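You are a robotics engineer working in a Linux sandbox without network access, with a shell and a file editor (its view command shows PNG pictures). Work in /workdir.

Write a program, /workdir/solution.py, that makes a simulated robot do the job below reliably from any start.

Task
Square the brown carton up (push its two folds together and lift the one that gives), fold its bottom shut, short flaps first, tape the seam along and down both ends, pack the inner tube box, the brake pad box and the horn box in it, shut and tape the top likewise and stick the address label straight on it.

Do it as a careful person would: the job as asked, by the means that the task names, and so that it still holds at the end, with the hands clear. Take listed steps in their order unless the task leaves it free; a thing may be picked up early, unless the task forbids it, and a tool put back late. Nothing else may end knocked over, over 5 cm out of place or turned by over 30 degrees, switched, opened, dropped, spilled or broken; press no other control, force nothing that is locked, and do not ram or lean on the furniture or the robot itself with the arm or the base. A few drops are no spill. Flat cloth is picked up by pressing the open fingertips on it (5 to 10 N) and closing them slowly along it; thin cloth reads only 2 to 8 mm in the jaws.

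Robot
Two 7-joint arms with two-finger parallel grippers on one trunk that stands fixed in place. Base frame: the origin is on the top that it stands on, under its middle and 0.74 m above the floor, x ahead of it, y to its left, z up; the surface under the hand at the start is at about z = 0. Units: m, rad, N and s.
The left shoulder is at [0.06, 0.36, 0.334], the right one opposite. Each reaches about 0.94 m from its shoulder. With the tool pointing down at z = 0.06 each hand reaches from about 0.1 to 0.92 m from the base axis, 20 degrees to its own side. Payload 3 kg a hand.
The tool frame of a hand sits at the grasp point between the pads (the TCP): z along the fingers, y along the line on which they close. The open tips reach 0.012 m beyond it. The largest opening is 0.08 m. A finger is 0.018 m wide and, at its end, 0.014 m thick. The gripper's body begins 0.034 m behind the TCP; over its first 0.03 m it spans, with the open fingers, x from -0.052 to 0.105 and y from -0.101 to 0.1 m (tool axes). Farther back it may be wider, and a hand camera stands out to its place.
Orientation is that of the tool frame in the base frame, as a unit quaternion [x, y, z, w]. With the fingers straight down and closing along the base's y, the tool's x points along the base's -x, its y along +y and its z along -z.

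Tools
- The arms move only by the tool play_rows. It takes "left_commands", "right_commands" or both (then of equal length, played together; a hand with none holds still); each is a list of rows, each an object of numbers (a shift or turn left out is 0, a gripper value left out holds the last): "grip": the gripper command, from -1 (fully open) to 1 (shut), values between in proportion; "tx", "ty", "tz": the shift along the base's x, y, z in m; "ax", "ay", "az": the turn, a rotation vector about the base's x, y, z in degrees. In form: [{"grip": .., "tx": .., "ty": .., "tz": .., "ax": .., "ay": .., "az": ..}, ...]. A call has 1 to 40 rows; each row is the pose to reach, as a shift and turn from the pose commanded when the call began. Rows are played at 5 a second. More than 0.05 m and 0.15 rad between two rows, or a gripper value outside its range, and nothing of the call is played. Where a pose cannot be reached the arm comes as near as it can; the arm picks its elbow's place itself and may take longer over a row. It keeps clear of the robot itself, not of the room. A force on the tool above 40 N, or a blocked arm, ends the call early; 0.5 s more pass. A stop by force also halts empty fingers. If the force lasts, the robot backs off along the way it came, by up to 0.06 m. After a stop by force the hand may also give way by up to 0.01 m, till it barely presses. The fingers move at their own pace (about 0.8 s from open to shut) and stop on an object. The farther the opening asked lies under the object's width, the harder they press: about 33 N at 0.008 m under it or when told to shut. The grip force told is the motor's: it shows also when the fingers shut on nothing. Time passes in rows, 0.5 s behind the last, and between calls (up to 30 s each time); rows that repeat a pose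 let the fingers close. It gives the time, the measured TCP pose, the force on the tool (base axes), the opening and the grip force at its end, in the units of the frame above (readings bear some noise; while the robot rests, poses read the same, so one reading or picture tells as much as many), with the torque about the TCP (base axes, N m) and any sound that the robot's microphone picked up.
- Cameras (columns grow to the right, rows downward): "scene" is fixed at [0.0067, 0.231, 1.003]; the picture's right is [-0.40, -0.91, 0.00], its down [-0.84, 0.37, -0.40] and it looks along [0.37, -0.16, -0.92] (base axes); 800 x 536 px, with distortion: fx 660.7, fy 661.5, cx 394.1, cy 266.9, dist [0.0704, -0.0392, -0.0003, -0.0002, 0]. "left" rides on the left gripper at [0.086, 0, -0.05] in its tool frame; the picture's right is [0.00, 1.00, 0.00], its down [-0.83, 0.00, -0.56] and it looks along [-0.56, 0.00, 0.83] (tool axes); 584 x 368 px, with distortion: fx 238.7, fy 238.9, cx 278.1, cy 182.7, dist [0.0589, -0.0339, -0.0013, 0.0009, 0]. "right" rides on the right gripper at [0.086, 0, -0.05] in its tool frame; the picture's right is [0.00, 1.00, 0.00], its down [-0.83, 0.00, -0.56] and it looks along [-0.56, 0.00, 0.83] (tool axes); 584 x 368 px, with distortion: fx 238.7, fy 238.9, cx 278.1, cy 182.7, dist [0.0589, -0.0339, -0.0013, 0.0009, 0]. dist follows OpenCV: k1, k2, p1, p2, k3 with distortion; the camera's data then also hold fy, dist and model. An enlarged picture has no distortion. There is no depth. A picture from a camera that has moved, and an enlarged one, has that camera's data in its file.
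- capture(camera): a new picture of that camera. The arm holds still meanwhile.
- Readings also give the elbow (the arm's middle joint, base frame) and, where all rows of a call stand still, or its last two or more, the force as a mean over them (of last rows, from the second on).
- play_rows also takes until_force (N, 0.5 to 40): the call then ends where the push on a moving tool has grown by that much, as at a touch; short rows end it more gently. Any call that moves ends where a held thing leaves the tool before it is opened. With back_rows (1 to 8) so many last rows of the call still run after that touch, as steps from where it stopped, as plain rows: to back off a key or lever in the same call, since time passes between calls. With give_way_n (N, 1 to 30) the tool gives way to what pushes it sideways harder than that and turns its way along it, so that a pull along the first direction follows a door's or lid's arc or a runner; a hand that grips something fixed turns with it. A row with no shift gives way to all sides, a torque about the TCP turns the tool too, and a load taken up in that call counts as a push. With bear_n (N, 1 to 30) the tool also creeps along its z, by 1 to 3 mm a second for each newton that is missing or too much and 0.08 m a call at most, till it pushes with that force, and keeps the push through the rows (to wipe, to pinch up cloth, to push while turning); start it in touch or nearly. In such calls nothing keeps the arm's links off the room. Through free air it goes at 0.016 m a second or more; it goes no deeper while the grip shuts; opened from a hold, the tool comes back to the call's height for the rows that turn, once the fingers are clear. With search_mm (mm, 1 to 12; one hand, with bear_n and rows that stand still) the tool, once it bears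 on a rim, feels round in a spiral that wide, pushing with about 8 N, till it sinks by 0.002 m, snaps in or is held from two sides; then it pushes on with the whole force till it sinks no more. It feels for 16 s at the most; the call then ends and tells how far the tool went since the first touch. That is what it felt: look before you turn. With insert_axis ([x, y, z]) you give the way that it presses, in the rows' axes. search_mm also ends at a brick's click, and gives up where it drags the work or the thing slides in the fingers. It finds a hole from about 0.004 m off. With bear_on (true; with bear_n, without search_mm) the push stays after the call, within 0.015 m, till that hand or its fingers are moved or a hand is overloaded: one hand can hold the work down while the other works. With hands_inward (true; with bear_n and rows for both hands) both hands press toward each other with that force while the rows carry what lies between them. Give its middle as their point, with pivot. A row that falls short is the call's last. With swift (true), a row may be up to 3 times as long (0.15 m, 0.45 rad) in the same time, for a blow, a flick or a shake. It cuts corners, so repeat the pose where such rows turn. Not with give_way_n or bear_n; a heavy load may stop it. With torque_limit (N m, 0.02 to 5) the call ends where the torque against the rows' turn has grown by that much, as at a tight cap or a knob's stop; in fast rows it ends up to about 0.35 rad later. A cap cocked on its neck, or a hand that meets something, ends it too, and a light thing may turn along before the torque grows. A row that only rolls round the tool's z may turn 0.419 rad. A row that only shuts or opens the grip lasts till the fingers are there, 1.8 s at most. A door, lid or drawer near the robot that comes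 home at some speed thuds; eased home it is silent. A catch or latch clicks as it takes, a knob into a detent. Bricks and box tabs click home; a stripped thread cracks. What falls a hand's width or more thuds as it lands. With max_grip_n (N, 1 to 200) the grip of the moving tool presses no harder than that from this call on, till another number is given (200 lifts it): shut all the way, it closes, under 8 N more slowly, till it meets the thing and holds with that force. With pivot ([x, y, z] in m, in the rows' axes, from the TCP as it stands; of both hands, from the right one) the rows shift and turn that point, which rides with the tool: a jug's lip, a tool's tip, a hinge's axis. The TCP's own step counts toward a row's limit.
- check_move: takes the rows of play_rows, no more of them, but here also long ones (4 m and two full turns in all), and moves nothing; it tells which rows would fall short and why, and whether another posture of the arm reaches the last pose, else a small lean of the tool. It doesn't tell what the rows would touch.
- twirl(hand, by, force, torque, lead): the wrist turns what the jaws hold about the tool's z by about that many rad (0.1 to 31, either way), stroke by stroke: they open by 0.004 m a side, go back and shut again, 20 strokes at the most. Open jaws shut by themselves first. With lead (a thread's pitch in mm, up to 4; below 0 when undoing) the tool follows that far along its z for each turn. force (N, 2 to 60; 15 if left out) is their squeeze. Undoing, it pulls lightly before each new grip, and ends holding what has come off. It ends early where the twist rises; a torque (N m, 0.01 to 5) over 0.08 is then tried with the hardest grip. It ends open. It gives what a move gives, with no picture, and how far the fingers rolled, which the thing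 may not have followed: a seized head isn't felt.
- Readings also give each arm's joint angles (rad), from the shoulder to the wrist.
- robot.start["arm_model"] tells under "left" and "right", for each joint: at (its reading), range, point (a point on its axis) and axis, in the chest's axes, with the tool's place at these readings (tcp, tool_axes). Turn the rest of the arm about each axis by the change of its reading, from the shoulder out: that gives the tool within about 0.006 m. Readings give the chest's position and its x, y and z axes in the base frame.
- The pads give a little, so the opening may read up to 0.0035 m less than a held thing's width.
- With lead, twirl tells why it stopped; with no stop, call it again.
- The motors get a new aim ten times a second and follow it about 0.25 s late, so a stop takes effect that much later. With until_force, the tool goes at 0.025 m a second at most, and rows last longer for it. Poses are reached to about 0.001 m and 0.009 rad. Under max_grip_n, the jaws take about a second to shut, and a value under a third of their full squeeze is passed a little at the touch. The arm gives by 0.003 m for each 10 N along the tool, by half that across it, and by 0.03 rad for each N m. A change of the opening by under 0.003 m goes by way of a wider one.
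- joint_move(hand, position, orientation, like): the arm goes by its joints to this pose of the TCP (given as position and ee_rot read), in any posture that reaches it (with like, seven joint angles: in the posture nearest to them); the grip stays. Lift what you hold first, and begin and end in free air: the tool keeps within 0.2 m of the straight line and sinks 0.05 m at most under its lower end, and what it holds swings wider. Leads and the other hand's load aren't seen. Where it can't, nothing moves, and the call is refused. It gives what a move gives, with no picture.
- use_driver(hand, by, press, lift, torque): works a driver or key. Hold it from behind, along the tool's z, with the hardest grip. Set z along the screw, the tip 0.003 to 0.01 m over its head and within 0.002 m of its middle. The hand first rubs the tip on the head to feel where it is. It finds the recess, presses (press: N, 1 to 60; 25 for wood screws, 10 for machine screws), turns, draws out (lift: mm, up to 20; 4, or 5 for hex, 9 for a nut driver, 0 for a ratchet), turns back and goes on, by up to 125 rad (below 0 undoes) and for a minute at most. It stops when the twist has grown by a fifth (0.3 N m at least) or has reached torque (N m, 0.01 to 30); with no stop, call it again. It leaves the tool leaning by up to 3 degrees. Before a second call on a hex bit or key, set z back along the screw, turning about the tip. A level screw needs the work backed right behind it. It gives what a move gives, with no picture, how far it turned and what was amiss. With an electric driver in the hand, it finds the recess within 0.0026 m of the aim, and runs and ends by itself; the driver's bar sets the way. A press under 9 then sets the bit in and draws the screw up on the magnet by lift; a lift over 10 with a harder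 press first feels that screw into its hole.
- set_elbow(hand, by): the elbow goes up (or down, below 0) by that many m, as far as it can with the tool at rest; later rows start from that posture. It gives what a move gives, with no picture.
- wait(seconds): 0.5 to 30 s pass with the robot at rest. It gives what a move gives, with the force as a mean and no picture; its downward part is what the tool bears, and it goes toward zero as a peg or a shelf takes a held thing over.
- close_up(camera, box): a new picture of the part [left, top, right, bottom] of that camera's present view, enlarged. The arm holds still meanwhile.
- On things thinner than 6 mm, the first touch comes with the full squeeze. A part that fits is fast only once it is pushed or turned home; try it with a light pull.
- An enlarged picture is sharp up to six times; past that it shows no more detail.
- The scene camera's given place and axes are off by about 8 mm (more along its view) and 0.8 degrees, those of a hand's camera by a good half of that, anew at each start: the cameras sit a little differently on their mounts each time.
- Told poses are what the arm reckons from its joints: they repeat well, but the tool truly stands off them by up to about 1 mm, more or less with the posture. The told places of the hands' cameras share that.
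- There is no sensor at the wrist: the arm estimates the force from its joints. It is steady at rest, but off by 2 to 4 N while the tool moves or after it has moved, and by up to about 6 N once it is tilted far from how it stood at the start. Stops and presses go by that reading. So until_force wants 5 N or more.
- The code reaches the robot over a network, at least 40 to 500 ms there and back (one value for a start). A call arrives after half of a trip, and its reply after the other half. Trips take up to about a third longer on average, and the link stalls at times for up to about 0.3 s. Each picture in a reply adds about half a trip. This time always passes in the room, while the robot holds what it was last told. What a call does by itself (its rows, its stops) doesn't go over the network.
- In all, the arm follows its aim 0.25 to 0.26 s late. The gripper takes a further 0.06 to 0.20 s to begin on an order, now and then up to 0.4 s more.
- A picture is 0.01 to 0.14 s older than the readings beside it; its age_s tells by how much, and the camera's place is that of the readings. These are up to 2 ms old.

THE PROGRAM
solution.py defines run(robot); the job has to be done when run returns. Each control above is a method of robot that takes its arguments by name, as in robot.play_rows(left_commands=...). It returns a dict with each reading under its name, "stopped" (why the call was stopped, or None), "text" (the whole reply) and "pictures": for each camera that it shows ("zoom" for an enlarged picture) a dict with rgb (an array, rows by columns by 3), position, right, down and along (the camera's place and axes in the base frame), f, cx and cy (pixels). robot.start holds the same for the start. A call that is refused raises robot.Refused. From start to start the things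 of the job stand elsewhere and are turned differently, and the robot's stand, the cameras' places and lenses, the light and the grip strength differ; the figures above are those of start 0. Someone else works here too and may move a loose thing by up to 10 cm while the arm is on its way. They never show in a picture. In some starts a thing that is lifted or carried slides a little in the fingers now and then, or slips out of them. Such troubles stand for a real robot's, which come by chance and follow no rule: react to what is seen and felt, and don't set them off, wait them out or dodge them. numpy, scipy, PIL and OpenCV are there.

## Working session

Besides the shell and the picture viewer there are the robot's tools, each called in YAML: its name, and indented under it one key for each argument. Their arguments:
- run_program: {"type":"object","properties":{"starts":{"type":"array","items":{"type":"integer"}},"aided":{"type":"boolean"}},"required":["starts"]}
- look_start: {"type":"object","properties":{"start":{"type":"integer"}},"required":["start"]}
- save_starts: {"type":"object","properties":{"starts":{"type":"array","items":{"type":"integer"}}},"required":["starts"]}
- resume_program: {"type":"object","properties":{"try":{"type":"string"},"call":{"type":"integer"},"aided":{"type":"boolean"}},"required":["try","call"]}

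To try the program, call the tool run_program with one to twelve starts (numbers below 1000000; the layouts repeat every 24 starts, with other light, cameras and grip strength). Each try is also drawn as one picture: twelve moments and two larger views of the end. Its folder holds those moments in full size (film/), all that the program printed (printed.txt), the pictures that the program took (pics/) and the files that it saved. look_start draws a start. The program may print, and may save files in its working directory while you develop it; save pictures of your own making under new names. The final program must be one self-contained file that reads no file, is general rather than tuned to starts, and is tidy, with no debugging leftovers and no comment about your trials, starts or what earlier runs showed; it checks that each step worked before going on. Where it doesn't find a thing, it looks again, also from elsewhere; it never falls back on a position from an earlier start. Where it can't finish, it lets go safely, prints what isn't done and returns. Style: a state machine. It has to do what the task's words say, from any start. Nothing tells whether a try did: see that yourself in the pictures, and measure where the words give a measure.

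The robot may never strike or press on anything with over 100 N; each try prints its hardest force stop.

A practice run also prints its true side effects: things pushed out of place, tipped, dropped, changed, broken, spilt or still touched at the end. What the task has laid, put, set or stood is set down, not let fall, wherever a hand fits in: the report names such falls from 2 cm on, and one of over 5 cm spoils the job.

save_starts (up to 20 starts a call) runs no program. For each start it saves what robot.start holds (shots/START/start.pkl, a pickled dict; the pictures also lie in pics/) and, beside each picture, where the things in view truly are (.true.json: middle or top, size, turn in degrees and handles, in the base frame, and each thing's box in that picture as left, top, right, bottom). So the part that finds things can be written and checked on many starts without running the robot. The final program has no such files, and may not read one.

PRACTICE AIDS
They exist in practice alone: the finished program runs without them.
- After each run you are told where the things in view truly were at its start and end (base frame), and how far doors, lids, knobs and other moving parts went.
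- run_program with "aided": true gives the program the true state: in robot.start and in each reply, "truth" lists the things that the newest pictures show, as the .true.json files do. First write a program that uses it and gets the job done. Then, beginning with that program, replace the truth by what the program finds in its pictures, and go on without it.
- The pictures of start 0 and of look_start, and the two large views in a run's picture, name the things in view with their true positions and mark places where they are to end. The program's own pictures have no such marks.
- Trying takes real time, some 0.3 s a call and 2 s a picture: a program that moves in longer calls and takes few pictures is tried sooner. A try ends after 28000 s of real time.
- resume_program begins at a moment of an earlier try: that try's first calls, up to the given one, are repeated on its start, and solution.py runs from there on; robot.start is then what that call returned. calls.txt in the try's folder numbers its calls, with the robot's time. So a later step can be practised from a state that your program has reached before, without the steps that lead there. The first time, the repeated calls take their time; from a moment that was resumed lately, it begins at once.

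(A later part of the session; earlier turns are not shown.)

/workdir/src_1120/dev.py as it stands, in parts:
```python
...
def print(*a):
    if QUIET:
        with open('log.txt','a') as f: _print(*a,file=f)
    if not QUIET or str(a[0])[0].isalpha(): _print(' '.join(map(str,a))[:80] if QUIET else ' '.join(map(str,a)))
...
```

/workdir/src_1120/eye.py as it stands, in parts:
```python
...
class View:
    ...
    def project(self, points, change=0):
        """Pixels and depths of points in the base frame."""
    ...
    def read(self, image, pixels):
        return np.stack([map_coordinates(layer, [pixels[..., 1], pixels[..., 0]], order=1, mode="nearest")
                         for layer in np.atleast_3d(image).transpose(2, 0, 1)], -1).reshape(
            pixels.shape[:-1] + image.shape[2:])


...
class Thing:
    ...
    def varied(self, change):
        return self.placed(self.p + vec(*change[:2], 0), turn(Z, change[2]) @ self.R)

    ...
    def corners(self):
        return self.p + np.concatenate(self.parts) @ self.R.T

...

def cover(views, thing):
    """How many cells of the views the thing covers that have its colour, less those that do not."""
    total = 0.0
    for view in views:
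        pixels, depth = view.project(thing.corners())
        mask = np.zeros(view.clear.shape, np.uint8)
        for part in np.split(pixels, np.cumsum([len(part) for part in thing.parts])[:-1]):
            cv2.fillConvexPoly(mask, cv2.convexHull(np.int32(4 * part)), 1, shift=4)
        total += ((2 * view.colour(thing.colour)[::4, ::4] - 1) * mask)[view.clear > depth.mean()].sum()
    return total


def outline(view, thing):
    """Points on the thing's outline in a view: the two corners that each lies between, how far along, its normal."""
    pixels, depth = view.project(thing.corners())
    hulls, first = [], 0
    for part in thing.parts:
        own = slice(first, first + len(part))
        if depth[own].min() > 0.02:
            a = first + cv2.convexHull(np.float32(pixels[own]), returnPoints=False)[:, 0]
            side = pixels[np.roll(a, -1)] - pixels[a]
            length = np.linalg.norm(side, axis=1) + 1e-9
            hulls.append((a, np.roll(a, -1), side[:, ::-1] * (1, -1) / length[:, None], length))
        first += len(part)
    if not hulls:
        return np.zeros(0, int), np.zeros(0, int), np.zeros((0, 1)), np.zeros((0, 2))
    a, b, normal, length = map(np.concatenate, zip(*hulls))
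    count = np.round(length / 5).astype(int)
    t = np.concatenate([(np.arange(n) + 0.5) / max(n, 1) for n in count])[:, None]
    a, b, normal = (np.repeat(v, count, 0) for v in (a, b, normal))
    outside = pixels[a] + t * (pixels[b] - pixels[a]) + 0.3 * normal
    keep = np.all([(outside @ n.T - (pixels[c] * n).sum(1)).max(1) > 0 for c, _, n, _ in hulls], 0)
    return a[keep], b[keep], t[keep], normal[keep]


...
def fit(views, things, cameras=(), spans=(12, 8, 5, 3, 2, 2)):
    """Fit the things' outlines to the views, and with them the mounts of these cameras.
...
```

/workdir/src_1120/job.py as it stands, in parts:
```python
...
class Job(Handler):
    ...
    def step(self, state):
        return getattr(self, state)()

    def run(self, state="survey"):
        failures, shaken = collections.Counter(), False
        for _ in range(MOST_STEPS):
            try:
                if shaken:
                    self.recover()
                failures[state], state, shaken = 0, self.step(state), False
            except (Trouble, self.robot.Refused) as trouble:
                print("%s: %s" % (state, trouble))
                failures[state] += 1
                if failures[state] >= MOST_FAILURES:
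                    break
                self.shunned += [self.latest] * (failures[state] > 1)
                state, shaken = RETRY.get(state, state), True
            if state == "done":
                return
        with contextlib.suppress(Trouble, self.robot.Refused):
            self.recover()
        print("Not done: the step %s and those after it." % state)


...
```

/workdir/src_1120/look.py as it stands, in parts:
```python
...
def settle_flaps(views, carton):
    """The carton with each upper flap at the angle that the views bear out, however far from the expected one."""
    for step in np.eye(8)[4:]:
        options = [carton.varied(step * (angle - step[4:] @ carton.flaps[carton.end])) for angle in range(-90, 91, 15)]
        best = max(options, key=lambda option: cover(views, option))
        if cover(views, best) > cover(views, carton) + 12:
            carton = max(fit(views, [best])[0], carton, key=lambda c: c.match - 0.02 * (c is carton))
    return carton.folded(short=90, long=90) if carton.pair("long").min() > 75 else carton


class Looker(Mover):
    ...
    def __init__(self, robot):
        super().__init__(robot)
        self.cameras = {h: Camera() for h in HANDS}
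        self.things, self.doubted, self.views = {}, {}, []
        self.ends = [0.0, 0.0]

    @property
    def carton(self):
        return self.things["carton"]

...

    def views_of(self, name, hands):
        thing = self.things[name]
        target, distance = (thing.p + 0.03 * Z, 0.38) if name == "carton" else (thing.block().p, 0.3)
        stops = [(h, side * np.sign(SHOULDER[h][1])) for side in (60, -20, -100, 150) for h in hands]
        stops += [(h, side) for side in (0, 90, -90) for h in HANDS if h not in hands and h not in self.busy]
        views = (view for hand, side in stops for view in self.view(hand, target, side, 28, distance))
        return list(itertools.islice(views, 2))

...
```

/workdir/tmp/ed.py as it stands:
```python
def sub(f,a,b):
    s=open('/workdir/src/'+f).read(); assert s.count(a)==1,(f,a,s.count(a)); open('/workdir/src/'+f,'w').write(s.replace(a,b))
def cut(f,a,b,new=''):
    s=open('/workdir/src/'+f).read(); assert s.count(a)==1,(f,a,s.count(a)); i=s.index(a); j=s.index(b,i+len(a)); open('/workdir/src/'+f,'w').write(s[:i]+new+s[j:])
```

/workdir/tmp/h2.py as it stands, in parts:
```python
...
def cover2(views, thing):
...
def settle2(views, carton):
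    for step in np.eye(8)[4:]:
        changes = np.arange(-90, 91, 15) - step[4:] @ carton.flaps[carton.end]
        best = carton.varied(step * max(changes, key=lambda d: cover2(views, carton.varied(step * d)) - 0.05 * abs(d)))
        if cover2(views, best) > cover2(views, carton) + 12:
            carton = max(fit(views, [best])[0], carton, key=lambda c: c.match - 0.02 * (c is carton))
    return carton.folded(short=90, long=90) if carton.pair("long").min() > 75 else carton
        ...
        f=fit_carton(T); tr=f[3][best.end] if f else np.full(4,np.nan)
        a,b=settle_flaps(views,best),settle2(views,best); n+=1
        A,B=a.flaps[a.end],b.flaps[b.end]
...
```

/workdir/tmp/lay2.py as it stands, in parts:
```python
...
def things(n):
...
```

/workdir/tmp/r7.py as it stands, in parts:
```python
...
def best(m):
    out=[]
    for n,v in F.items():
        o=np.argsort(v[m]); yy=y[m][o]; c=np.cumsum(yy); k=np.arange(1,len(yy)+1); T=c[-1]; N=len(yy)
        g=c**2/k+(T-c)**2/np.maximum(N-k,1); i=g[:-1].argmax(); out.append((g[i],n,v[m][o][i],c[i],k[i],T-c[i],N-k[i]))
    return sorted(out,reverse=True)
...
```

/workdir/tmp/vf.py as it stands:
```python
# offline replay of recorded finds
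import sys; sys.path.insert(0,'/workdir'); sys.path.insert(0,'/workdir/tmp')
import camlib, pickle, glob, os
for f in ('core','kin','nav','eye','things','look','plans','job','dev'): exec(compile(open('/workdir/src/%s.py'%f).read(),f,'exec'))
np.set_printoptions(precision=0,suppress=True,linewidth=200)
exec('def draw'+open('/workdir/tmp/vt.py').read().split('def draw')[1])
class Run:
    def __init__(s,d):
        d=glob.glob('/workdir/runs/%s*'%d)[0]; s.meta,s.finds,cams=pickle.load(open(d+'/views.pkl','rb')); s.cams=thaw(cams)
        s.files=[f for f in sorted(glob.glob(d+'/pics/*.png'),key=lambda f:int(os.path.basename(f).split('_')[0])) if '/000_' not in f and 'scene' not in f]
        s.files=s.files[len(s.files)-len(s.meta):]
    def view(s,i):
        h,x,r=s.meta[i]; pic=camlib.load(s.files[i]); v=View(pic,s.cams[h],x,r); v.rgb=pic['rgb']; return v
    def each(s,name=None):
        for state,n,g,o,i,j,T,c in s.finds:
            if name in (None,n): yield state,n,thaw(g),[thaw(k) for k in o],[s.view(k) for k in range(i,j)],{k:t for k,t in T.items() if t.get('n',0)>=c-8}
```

View /workdir/tmp/m.png

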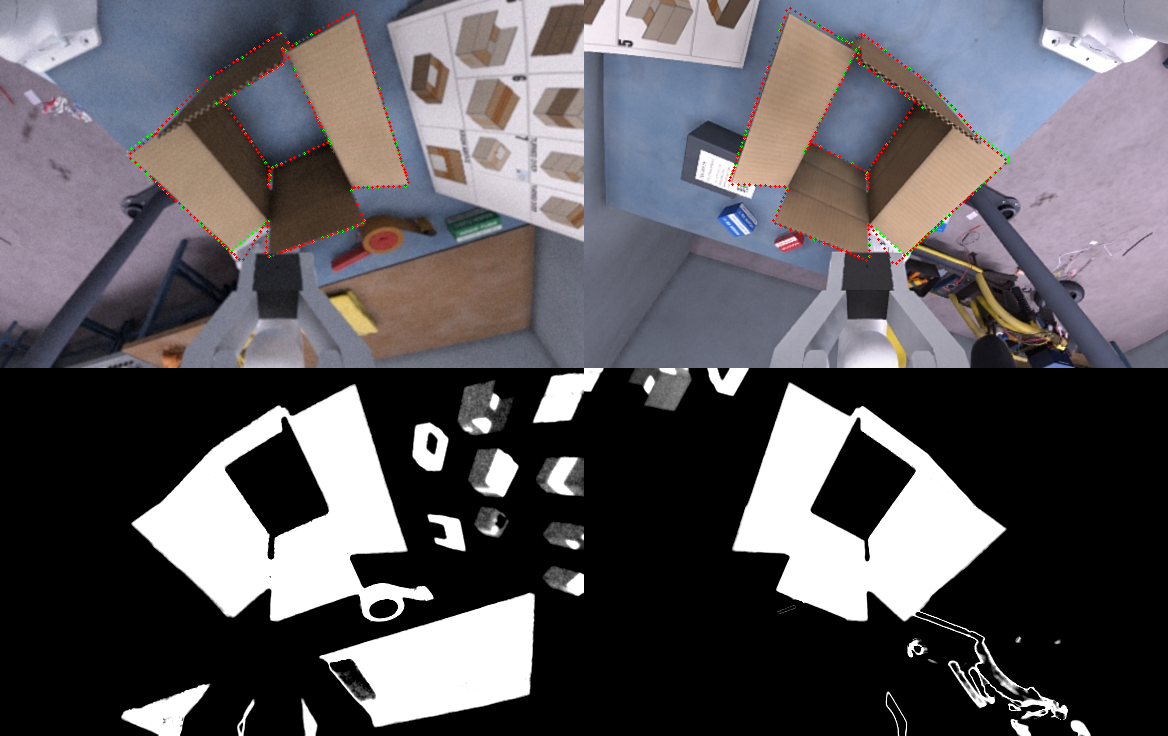

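```bash
cd /workdir/tmp && python3 - <<'E'
s=open('h2.py').read()
s=s.replace("""        if cover2(views, best) > cover2(views, carton) + 12:
""","""        gain=cover2(views, best) - cover2(views, carton)
        if gain>4: print('   gain %.0f'%gain,r,state,carton.flaps[carton.end],best.flaps[best.end],tr,'%.2f %.2f'%(carton.match,fit(views, [best])[0].match))
        if gain>12:
""").replace("a,b=settle_flaps(views,best),settle2(views,best)","a=b=settle2(views,best)")
open('h5.py','w').write(s)
E
time (ls ../runs | grep -E '^071|^068|^067' | OMP_NUM_THREADS=1 xargs -P 2 -n 1 timeout 500 python3 -u h5.py 2>&1 | grep gain | sort -k2 -n | tail -70)
```

```text
   gain 7 067_start4 spread_short [-71. -61. -70. -62.] [-71. -61. -70. -60.] [-68. -61. -69. -60.] 0.82 0.82
   gain 7 067_start8 fold_short [ 74. -61.  76. -61.] [ 75. -61.  76. -61.] [ 72. -60.  72. -60.] 0.84 0.84
   gain 7 071_start134 spread_long [  0. -59.   0. -37.] [  0. -59.   0. -60.] [  0. -60.   0. -60.] 0.89 0.89
   gain 8 067_start4 spread_long [  2. -60.   0. -62.] [  2. -60.   0. -60.] [ -0. -61.   0. -60.] 0.81 0.81
   gain 8 071_start138 stand_up [-1.  1.  1.  2.] [-1.  1.  1. 15.] [0. 2. 0. 1.] 0.89 0.90
   gain 9 067_start4 pack [-70. -61. -70. -62.] [-70. -61. -70. -60.] [-68. -61. -69. -60.] 0.82 0.82
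   gain 10 067_start4 fold_short [ 78. -63.  71. -37.] [ 78. -63.  71. -60.] [ 72. -60.  72. -60.] 0.73 0.78
   gain 12 067_start0 tape [90. 90. 92. 91.] [60. 90. 92. 91.] [90. 90. 90. 90.] 0.52 0.82
   gain 12 068_start3 spread_long [  2. -58.   1. -63.] [  2. -58.   1. -30.] [ -0. -60.   0. -60.] 0.73 0.76
   gain 12 071_start128 tape [89. 92. 90. 91.] [89. 45. 90. 91.] [89. 48. 89. 48.] 0.74 0.82
   gain 13 071_start128 tape [88. 92. 92. 49.] [88. 45. 92. 49.] [89. 48. 89. 48.] 0.87 0.93
   gain 14 067_start8 tape [94. 92. 94. 50.] [94. 45. 94. 50.] [88. 48. 88. 48.] 0.83 0.91
   gain 14 071_start128 tape [87. 91. 93. 49.] [87. 45. 93. 49.] [89. 48. 89. 48.] 0.86 0.93
   gain 15 067_start14 fold_long [90. 91. 91. 49.] [90. 45. 91. 49.] [89. 48. 89. 48.] 0.85 0.92
   gain 15 067_start4 fold_short [ 75. -63.  67. -38.] [ 75. -60.  67. -38.] [ 72. -60.  72. -60.] 0.74 0.73
   gain 15 067_start8 tape [93. 90. 93. 50.] [93. 45. 93. 50.] [88. 48. 88. 48.] 0.84 0.91
   gain 15 067_start8 tape [95. 92. 95. 50.] [95. 45. 95. 50.] [88. 48. 88. 48.] 0.84 0.91
   gain 15 067_start8 tape [97. 92. 97. 50.] [97. 45. 97. 50.] [88. 48. 88. 48.] 0.84 0.91
   gain 15 071_start137 tape [90. 92. 90. 91.] [90. 45. 90. 91.] [89. 48. 89. 48.] 0.75 0.83
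   gain 16 067_start14 fold_long [90. 91. 93. 49.] [90. 45. 93. 49.] [89. 48. 89. 48.] 0.87 0.93
   gain 16 067_start14 tape [90. 92. 90. 91.] [90. 45. 90. 91.] [89. 48. 89. 48.] 0.74 0.82
   gain 16 067_start2 tape [86. 90. 96. 49.] [86. 45. 96. 49.] [88. 47. 88. 48.] 0.88 0.94
   gain 16 067_start8 tape [98. 92. 98. 50.] [98. 45. 98. 50.] [88. 48. 88. 48.] 0.84 0.91
   gain 16 071_start128 fold_long [86. 91. 93. 49.] [86. 45. 93. 49.] [89. 48. 89. 48.] 0.86 0.94
   gain 17 067_start14 tape [90. 92. 90. 91.] [90. 45. 90. 91.] [89. 48. 89. 48.] 0.73 0.80
   gain 18 067_start14 fold_long [89. 91. 92. 49.] [89. 45. 92. 49.] [89. 48. 89. 48.] 0.86 0.93
   gain 18 067_start14 fold_long [90. 91. 92. 49.] [90. 45. 92. 49.] [89. 48. 89. 48.] 0.85 0.92
   gain 18 067_start2 tape [85. 90. 97. 49.] [85. 45. 97. 49.] [88. 47. 88. 48.] 0.87 0.93
   gain 18 067_start2 tape [87. 90. 94. 49.] [87. 45. 94. 49.] [88. 47. 88. 48.] 0.86 0.93
   gain 18 067_start2 tape [88. 90. 93. 49.] [88. 45. 93. 49.] [88. 47. 88. 48.] 0.87 0.93
   gain 18 067_start2 tape [89. 89. 91. 91.] [89. 45. 91. 91.] [88. 47. 88. 48.] 0.74 0.83
   gain 18 067_start8 tape [91. 90. 91. 92.] [91. 45. 91. 92.] [88. 48. 88. 48.] 0.72 0.81
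   gain 19 067_start2 tape [84. 90. 97. 49.] [84. 45. 97. 49.] [88. 47. 88. 48.] 0.87 0.93
   gain 25 067_start8 tape [90. 49. 88. 89.] [90. 49. 88. 45.] [88. 48. 88. 48.] 0.85 0.90
   gain 29 067_start13 fold_long [90. 90. 87. 90.] [90. 90. 45. 90.] [ 90.  90.  90. -60.] 0.79 0.77
   gain 31 068_start3 tape [90. 90. 89. 91.] [90. 60. 89. 91.] [89. 48. 89. 48.] 0.71 0.75
   gain 32 067_start2 tape [89. 90. 91. 90.] [89. 45. 91. 90.] [88. 48. 88. 48.] 0.74 0.77
   gain 33 067_start14 tape [90. 91. 90. 92.] [90. 60. 90. 92.] [89. 48. 89. 48.] 0.75 0.80
   gain 34 068_start12 tape [89. 88. 89. 88.] [89. 60. 89. 88.] [87. 48. 87. 48.] 0.60 0.66
   gain 34 068_start7 tape [89. 90. 90. 91.] [89. 60. 90. 91.] [88. 48. 88. 48.] 0.74 0.78
   gain 35 068_start12 tape [86. 90. 89. 89.] [86. 60. 89. 89.] [88. 48. 88. 48.] 0.63 0.65
   gain 36 067_start13 fold_long [ 87.  97.  79. -61.] [ 87.  45.  79. -61.] [ 88.  48.  85. -60.] 0.83 0.90
   gain 36 068_start9 tape [89. 91. 89. 90.] [89. 45. 89. 90.] [89. 48. 89. 48.] 0.77 0.82
   gain 37 067_start9 tape [89. 90. 89. 90.] [89. 45. 89. 90.] [89. 48. 89. 48.] 0.69 0.74
   gain 38 067_start1 tape [91. 91. 90. 90.] [91. 60. 90. 90.] [89. 48. 89. 48.] 0.76 0.79
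   gain 38 067_start10 tape [91. 91. 90. 90.] [91. 60. 90. 90.] [89. 48. 89. 48.] 0.76 0.79
   gain 38 067_start8 tape [90. 91. 90. 89.] [90. 60. 90. 89.] [88. 48. 88. 48.] 0.75 0.85
   gain 38 068_start9 tape [89. 91. 90. 90.] [89. 45. 90. 90.] [88. 48. 88. 48.] 0.77 0.81
   gain 42 067_start14 tape [90. 47. 91. 91.] [90. 47. 91. 45.] [89. 48. 89. 48.] 0.80 0.91
   gain 42 067_start8 tape [92. 47. 92. 91.] [92. 47. 92. 45.] [88. 48. 88. 48.] 0.81 0.90
   gain 42 071_start128 tape [88. 48. 91. 91.] [88. 48. 91. 45.] [89. 48. 89. 48.] 0.82 0.93
   gain 44 067_start14 tape [90. 47. 91. 91.] [90. 47. 91. 45.] [89. 48. 89. 48.] 0.82 0.91
   gain 45 067_start8 fold_long [ 89. -51.  89.  92.] [ 89. -51.  89.  45.] [ 86. -50.  88.  47.] 0.79 0.90
   gain 45 068_start9 tape [89. 49. 86. 90.] [89. 49. 86. 45.] [88. 48. 88. 48.] 0.81 0.87
   gain 46 071_start132 fold_long [ 88. -50.  89.  92.] [ 88. -50.  89.  45.] [ 85. -49.  89.  47.] 0.79 0.91
   gain 46 071_start137 tape [91. 48. 90. 91.] [91. 48. 90. 45.] [89. 48. 89. 48.] 0.83 0.93
   gain 47 067_start1 tape [89. 52. 91. 92.] [89. 52. 91. 45.] [89. 48. 89. 48.] 0.79 0.84
   gain 47 067_start10 tape [89. 52. 91. 92.] [89. 52. 91. 45.] [89. 48. 89. 48.] 0.79 0.84
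   gain 47 068_start7 tape [88. 50. 88. 91.] [88. 50. 88. 45.] [88. 48. 88. 48.] 0.78 0.85
   gain 48 068_start12 tape [83. 49. 85. 90.] [83. 49. 85. 45.] [88. 48. 88. 48.] 0.65 0.69
   gain 49 067_start2 tape [85. 49. 89. 91.] [85. 49. 89. 45.] [88. 48. 88. 48.] 0.77 0.84
   gain 49 067_start9 tape [84. 48. 85. 90.] [84. 48. 85. 45.] [89. 48. 89. 48.] 0.74 0.83
   gain 49 068_start12 tape [88. 50. 86. 88.] [88. 50. 86. 45.] [87. 48. 87. 48.] 0.66 0.70
   gain 50 067_start2 tape [87. 47. 92. 91.] [87. 47. 92. 45.] [88. 47. 88. 48.] 0.83 0.93
   gain 51 068_start9 tape [84. 48. 85. 90.] [84. 48. 85. 45.] [89. 48. 89. 48.] 0.82 0.88
   gain 54 067_start14 tape [86. 50. 87. 93.] [86. 50. 87. 45.] [89. 48. 89. 48.] 0.80 0.85
   gain 54 068_start3 tape [87. 50. 89. 92.] [87. 50. 89. 45.] [89. 48. 89. 48.] 0.75 0.80
   gain 125 067_start8 fold_long [90. 90. 89. 91.] [ 90. -60.  89.  91.] [ 90. -50.  90.  90.] 0.85 0.92
   gain 128 071_start132 fold_long [90. 90. 89. 92.] [ 90. -60.  89.  92.] [ 90. -49.  90.  90.] 0.86 0.91
   gain 237 067_start13 fold_long [90. 90. 87. 90.] [ 90.  90.  87. -60.] [ 90.  90.  90. -60.] 0.79 0.91
real	3m57.489s
user	5m43.680s
sys	0m13.797s
```

```bash
cd /workdir/tmp && cat > p200.py <<'E'
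from ed import *
cut('eye.py','def cover(views, thing):','\n\ndef outline','''def cover(views, thing):
    """How many cells of the views the thing covers that have its colour, less those that are clear of it."""
    total = 0.0
    for view in views:
        pixels, depth = view.project(thing.corners())
        colour = view.colour(thing.colour)
        mask = np.zeros(colour.shape, np.uint8)
        for part in np.split(pixels, np.cumsum([len(part) for part in thing.parts])[:-1]):
            cv2.fillConvexPoly(mask, cv2.convexHull(np.int32(np.round(part))), 1)
        score = mask * (colour + cv2.dilate(colour, np.ones((5, 5))) - 1)
        total += score[::4, ::4][view.clear > depth.mean()].sum()
    return total
''')
sub('look.py','''        options = [carton.varied(step * (angle - step[4:] @ carton.flaps[carton.end])) for angle in range(-90, 91, 15)]
        best = max(options, key=lambda option: cover(views, option))
''','''        changes = np.arange(-90, 91, 15) - step[4:] @ carton.flaps[carton.end]
        best = carton.varied(step * max(changes, key=lambda d: cover(views, carton.varied(step * d)) - 0.05 * abs(d)))
''')
sub('look.py','''        self.ends = [0.0, 0.0]
''','''        self.ends = [0.0, 0.0]
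        self.repeats = 0
''')
sub('look.py','''    def views_of(self, name, hands):
        thing = self.things[name]
''','''    def views_of(self, name, hands):
        """Two views of a thing; from other sides each time that a step has failed again."""
        thing, sides = self.things[name], np.roll((60, -20, -100, 150), -self.repeats)
''')
sub('look.py',"for side in (60, -20, -100, 150) for h in hands]","for side in sides for h in hands]")
sub('job.py','''                failures[state], state, shaken = 0, self.step(state), False
''','''                failures[state], state, shaken, self.repeats = 0, self.step(state), False, 0
''')
sub('job.py','''                self.shunned += [self.latest] * (failures[state] > 1)
''','''                self.repeats = failures[state] - 1
                self.shunned += [self.latest] * (self.repeats > 0)
''')
E
python3 p200.py && cd .. && ./fin.sh; cat runs/071_start132/log.txt | cut -c1-260
```

```text
b5e7ef59b361fb355efd7ceb7d64710c  solution.py
0 survey: ends[-64.  56.]
30 make_room: brake err(0.2,1.4,0) m0.79 [#7 15] l-brak w45.7 put[27. 50.]
53 make_room: inner err(-0.2,0.9,-0) m0.79 [#3 15] l-inne
make_room: the fingers did not get round the inner tube box
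 (366,-61,-4 a2 m0.96) err(-0.7,-0.3,0.5,-0.0 a-0)
80 make_room: inner err(-0.1,0.4,-0) m0.78 [#3 15] l-inne w51.2 put[52. 43.]
98 make_room: gun err(-3.2,-0.0,-0) m0.87 [#0 18] r-gun w21.9 hw21.0(x3.5 z0.4 a0.1) hw21.2(x2.9 z0.6 a0.5) put[ 34. -49.]
122 make_room: [#0 25] (348,-89,-1 a2 m0.96) err(-0.9,-0.4,0.3,-0.0 a-0)
140 square: [#2 11 apart 180 arms 83 |l joints 17@21/34 at table 6 |r joints 11@0/34] (349,-72,-0 a89 m0.93) err(-0.5,0.0,0.4,-0.1 a0)
168 invert: [#12 20] (273,0,-0 a89 m0.89) err(0.8,0.2,0.9,-0.1 a0) fl[-0 1 0 0]/[-0 0 0 0]
194 spread_long: [#11 18] (266,0,-0 a89 m0.94) err(-1.2,0.3,0.8,-0.3 a0) fl[ -0 -60 0 -60]/[ -0 -60 0 -60]
221 fold_short: [#2 25] (265,1,-1 a89 m0.83) err(-1.7,0.1,0.8,-0.2 a1) fl[ 76 -61 77 -62]/[ 73 -60 72 -60]
240 fold_long: [#0 25] [#0 25] (266,3,2 a88 m0.00) err(-0.7,-0.4,1.2,-0.2 a0) fl[90 90 90 90]/[90 90 90 90]
269 tape: gun err(-2.5,0.2,0) m0.87 [#0 18] r-gun w21.9 hw21.0(x2.7 z0.1 a0.1) hw20.8(x3.3 z0.4 a0.3) [#0 25] hw20.6(x1.8 z-0.6 a0.5) [#1 25]
tape: the tape was not cut
check_tape: the gun has slipped out
 put[ 30. -44.] (264,58,5 a88 m0.00) err(-0.5,0.0,0.8,-0.1 a0) fl[90 90 90 90]/[90 90 90 90] gun err(-1.3,0.2,0) m0.66 [#0 9 |r self 28@2/9 at gun handle 3] r-gun w21.9 put[ 41. -45.] gun err(-1.0,-1.0,-0) m0.82 [#0 12 |r self 61@8/9] r-gun w34.0 put[ 40. -46.
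415 fold_long: [#0 25] (274,1,1 a88 m0.00) err(-0.2,0.0,0.9,0.0 a0) fl[90 90 90 90]/[90 90 90 90] [#0 25] [#0 25] (274,0,0 a88 m0.00) err(-0.4,-0.6,1.1,-0.1 a0) fl[90 90 90 90]/[90 90 90 90]
461 tape: gun err(-2.4,-0.6,0) m0.89 [#0 18] r-gun w21.9 hw20.6(x2.4 z-0.1 a-0.0) hw20.5(x2.7 z0.3 a0.1) [#0 25] hw22.9(x1.7 z0.2 a4.1) [#0 25] hw22.8(x2.2 z0.1 a4.6) [#1 25] put[ 30. -44.]
514 check_tape: (274,1,1 a88 m0.00) err(-0.4,0.0,0.8,-0.1 a0) fl[90 90 90 90]/[90 90 90 90]
533 lay_down: [#27 20] (310,0,-0 a88 m0.94) err(-0.5,0.3,0.4,-0.1 a0)
557 stand_up: [#0 25] (274,-1,0 a88 m0.91) err(0.3,0.3,0.7,0.0 a0) fl[ 1 -0 1 4]/[-0 0 -0 1]
580 spread_long: [#9 8 apart 25 arms 10 |l self 33@2/14 |r pole 8@9/14] (267,-1,0 a88 m0.91) err(-1.2,-0.1,0.7,-0.1 a0) fl[ 1 -61 1 -61]/[ -0 -61 -0 -60]
601 spread_short: [#2 21] (273,-7,-1 a88 m0.92) err(-0.4,-0.1,0.7,-0.0 a-0) fl[-72 -61 -68 -59]/[-71 -61 -68 -60]
621 pack: inner err(-0.7,1.2,-0) m0.55 [#0 15] l-inne w51.2 [#0 25] put[28.  4.] (273,-6,-1 a88 m0.91) err(-0.3,-0.1,0.7,-0.1 a-0) fl[-71 -60 -68 -59]/[-71 -61 -68 -60]
656 pack: brake err(-0.5,-0.5,0) m0.78 [#2 15] l-brak w45.7 [#0 25] put[28. -1.] (273,-6,-1 a88 m0.93) err(-0.4,-0.2,0.7,-0.1 a-0) fl[-71 -60 -68 -59]/[-71 -61 -68 -60]
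697 pack: horn  err(0.8,0.9,1) m0.59 [#2 15] l-horn w54.7 [#0 25] put[26. -6.] (273,-6,-1 a88 m0.92) err(-0.4,-0.2,0.7,-0.1 a-0) fl[-71 -61 -68 -59]/[-71 -61 -68 -60]
733 pack:
733 fold_short: [#8 16] (273,-5,-1 a88 m0.93) err(-1.4,0.0,0.7,-0.1 a-0) fl[ 66 -63 63 -61]/[ 65 -61 65 -60]
754 fold_long: [#2 11 apart 244 arms 252 |l joints 11@8/9 |r joints 12@8/9] (263,0,-0 a88 m0.93) err(-1.5,0.0,0.7,-0.1 a-0) fl[ 64 -63 67 -61]/[ 65 -61 65 -60] [#0 25] [#0 16] (264,-0,0 a87 m0.91) err(-0.2,-0.7,0.7,-0.2 a-1) fl[ 90 -61 89 92]/[ 90 -49 90 90]
fold_long: the long flaps did not close
 (264,0,0 a88 m0.91) err(0.1,-0.1,0.7,-0.1 a0) fl[ 86 -50 89 48]/[ 85 -49 89 47]
818 fold_long: [#0 25] [#0 18] (263,-0,0 a87 m0.00) err(0.0,-0.8,0.7,-0.1 a-0) fl[90 90 90 90]/[90 90 90 90]
846 tape: gun err(-3.0,0.2,-0) m0.83 [#0 18] r-gun w21.9 hw20.9(x3.8 z0.2 a-0.1) hw20.8(x3.9 z-0.1 a0.2) [#0 25] hw20.3(x3.0 z-0.2 a-0.2) [#1 25] put[ 30. -43.]
900 check_tape: (263,-0,0 a88 m0.00) err(-0.2,-0.1,0.7,-0.2 a0) fl[90 90 90 90]/[90 90 90 90]
917 label: label err(0.1,0.0,-0) m0.90 [#0 15] [#2 15] stuck m0.84 err[ 0. -0.  2.] true(-1,41,-1 y-90 t0)
948 press_label: [#0 25] stuck m0.86 err[ 0. -0.  2.] true(-1,41,-1 y-90 t0) (263,-0,0 a88 m0.00) err(0.0,-0.3,0.8,-0.2 a0) fl[90 90 90 90]/[90 90 90 90]
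976 put_back: gun err(-3.4,-0.4,-0) m0.88
982 finish:
```

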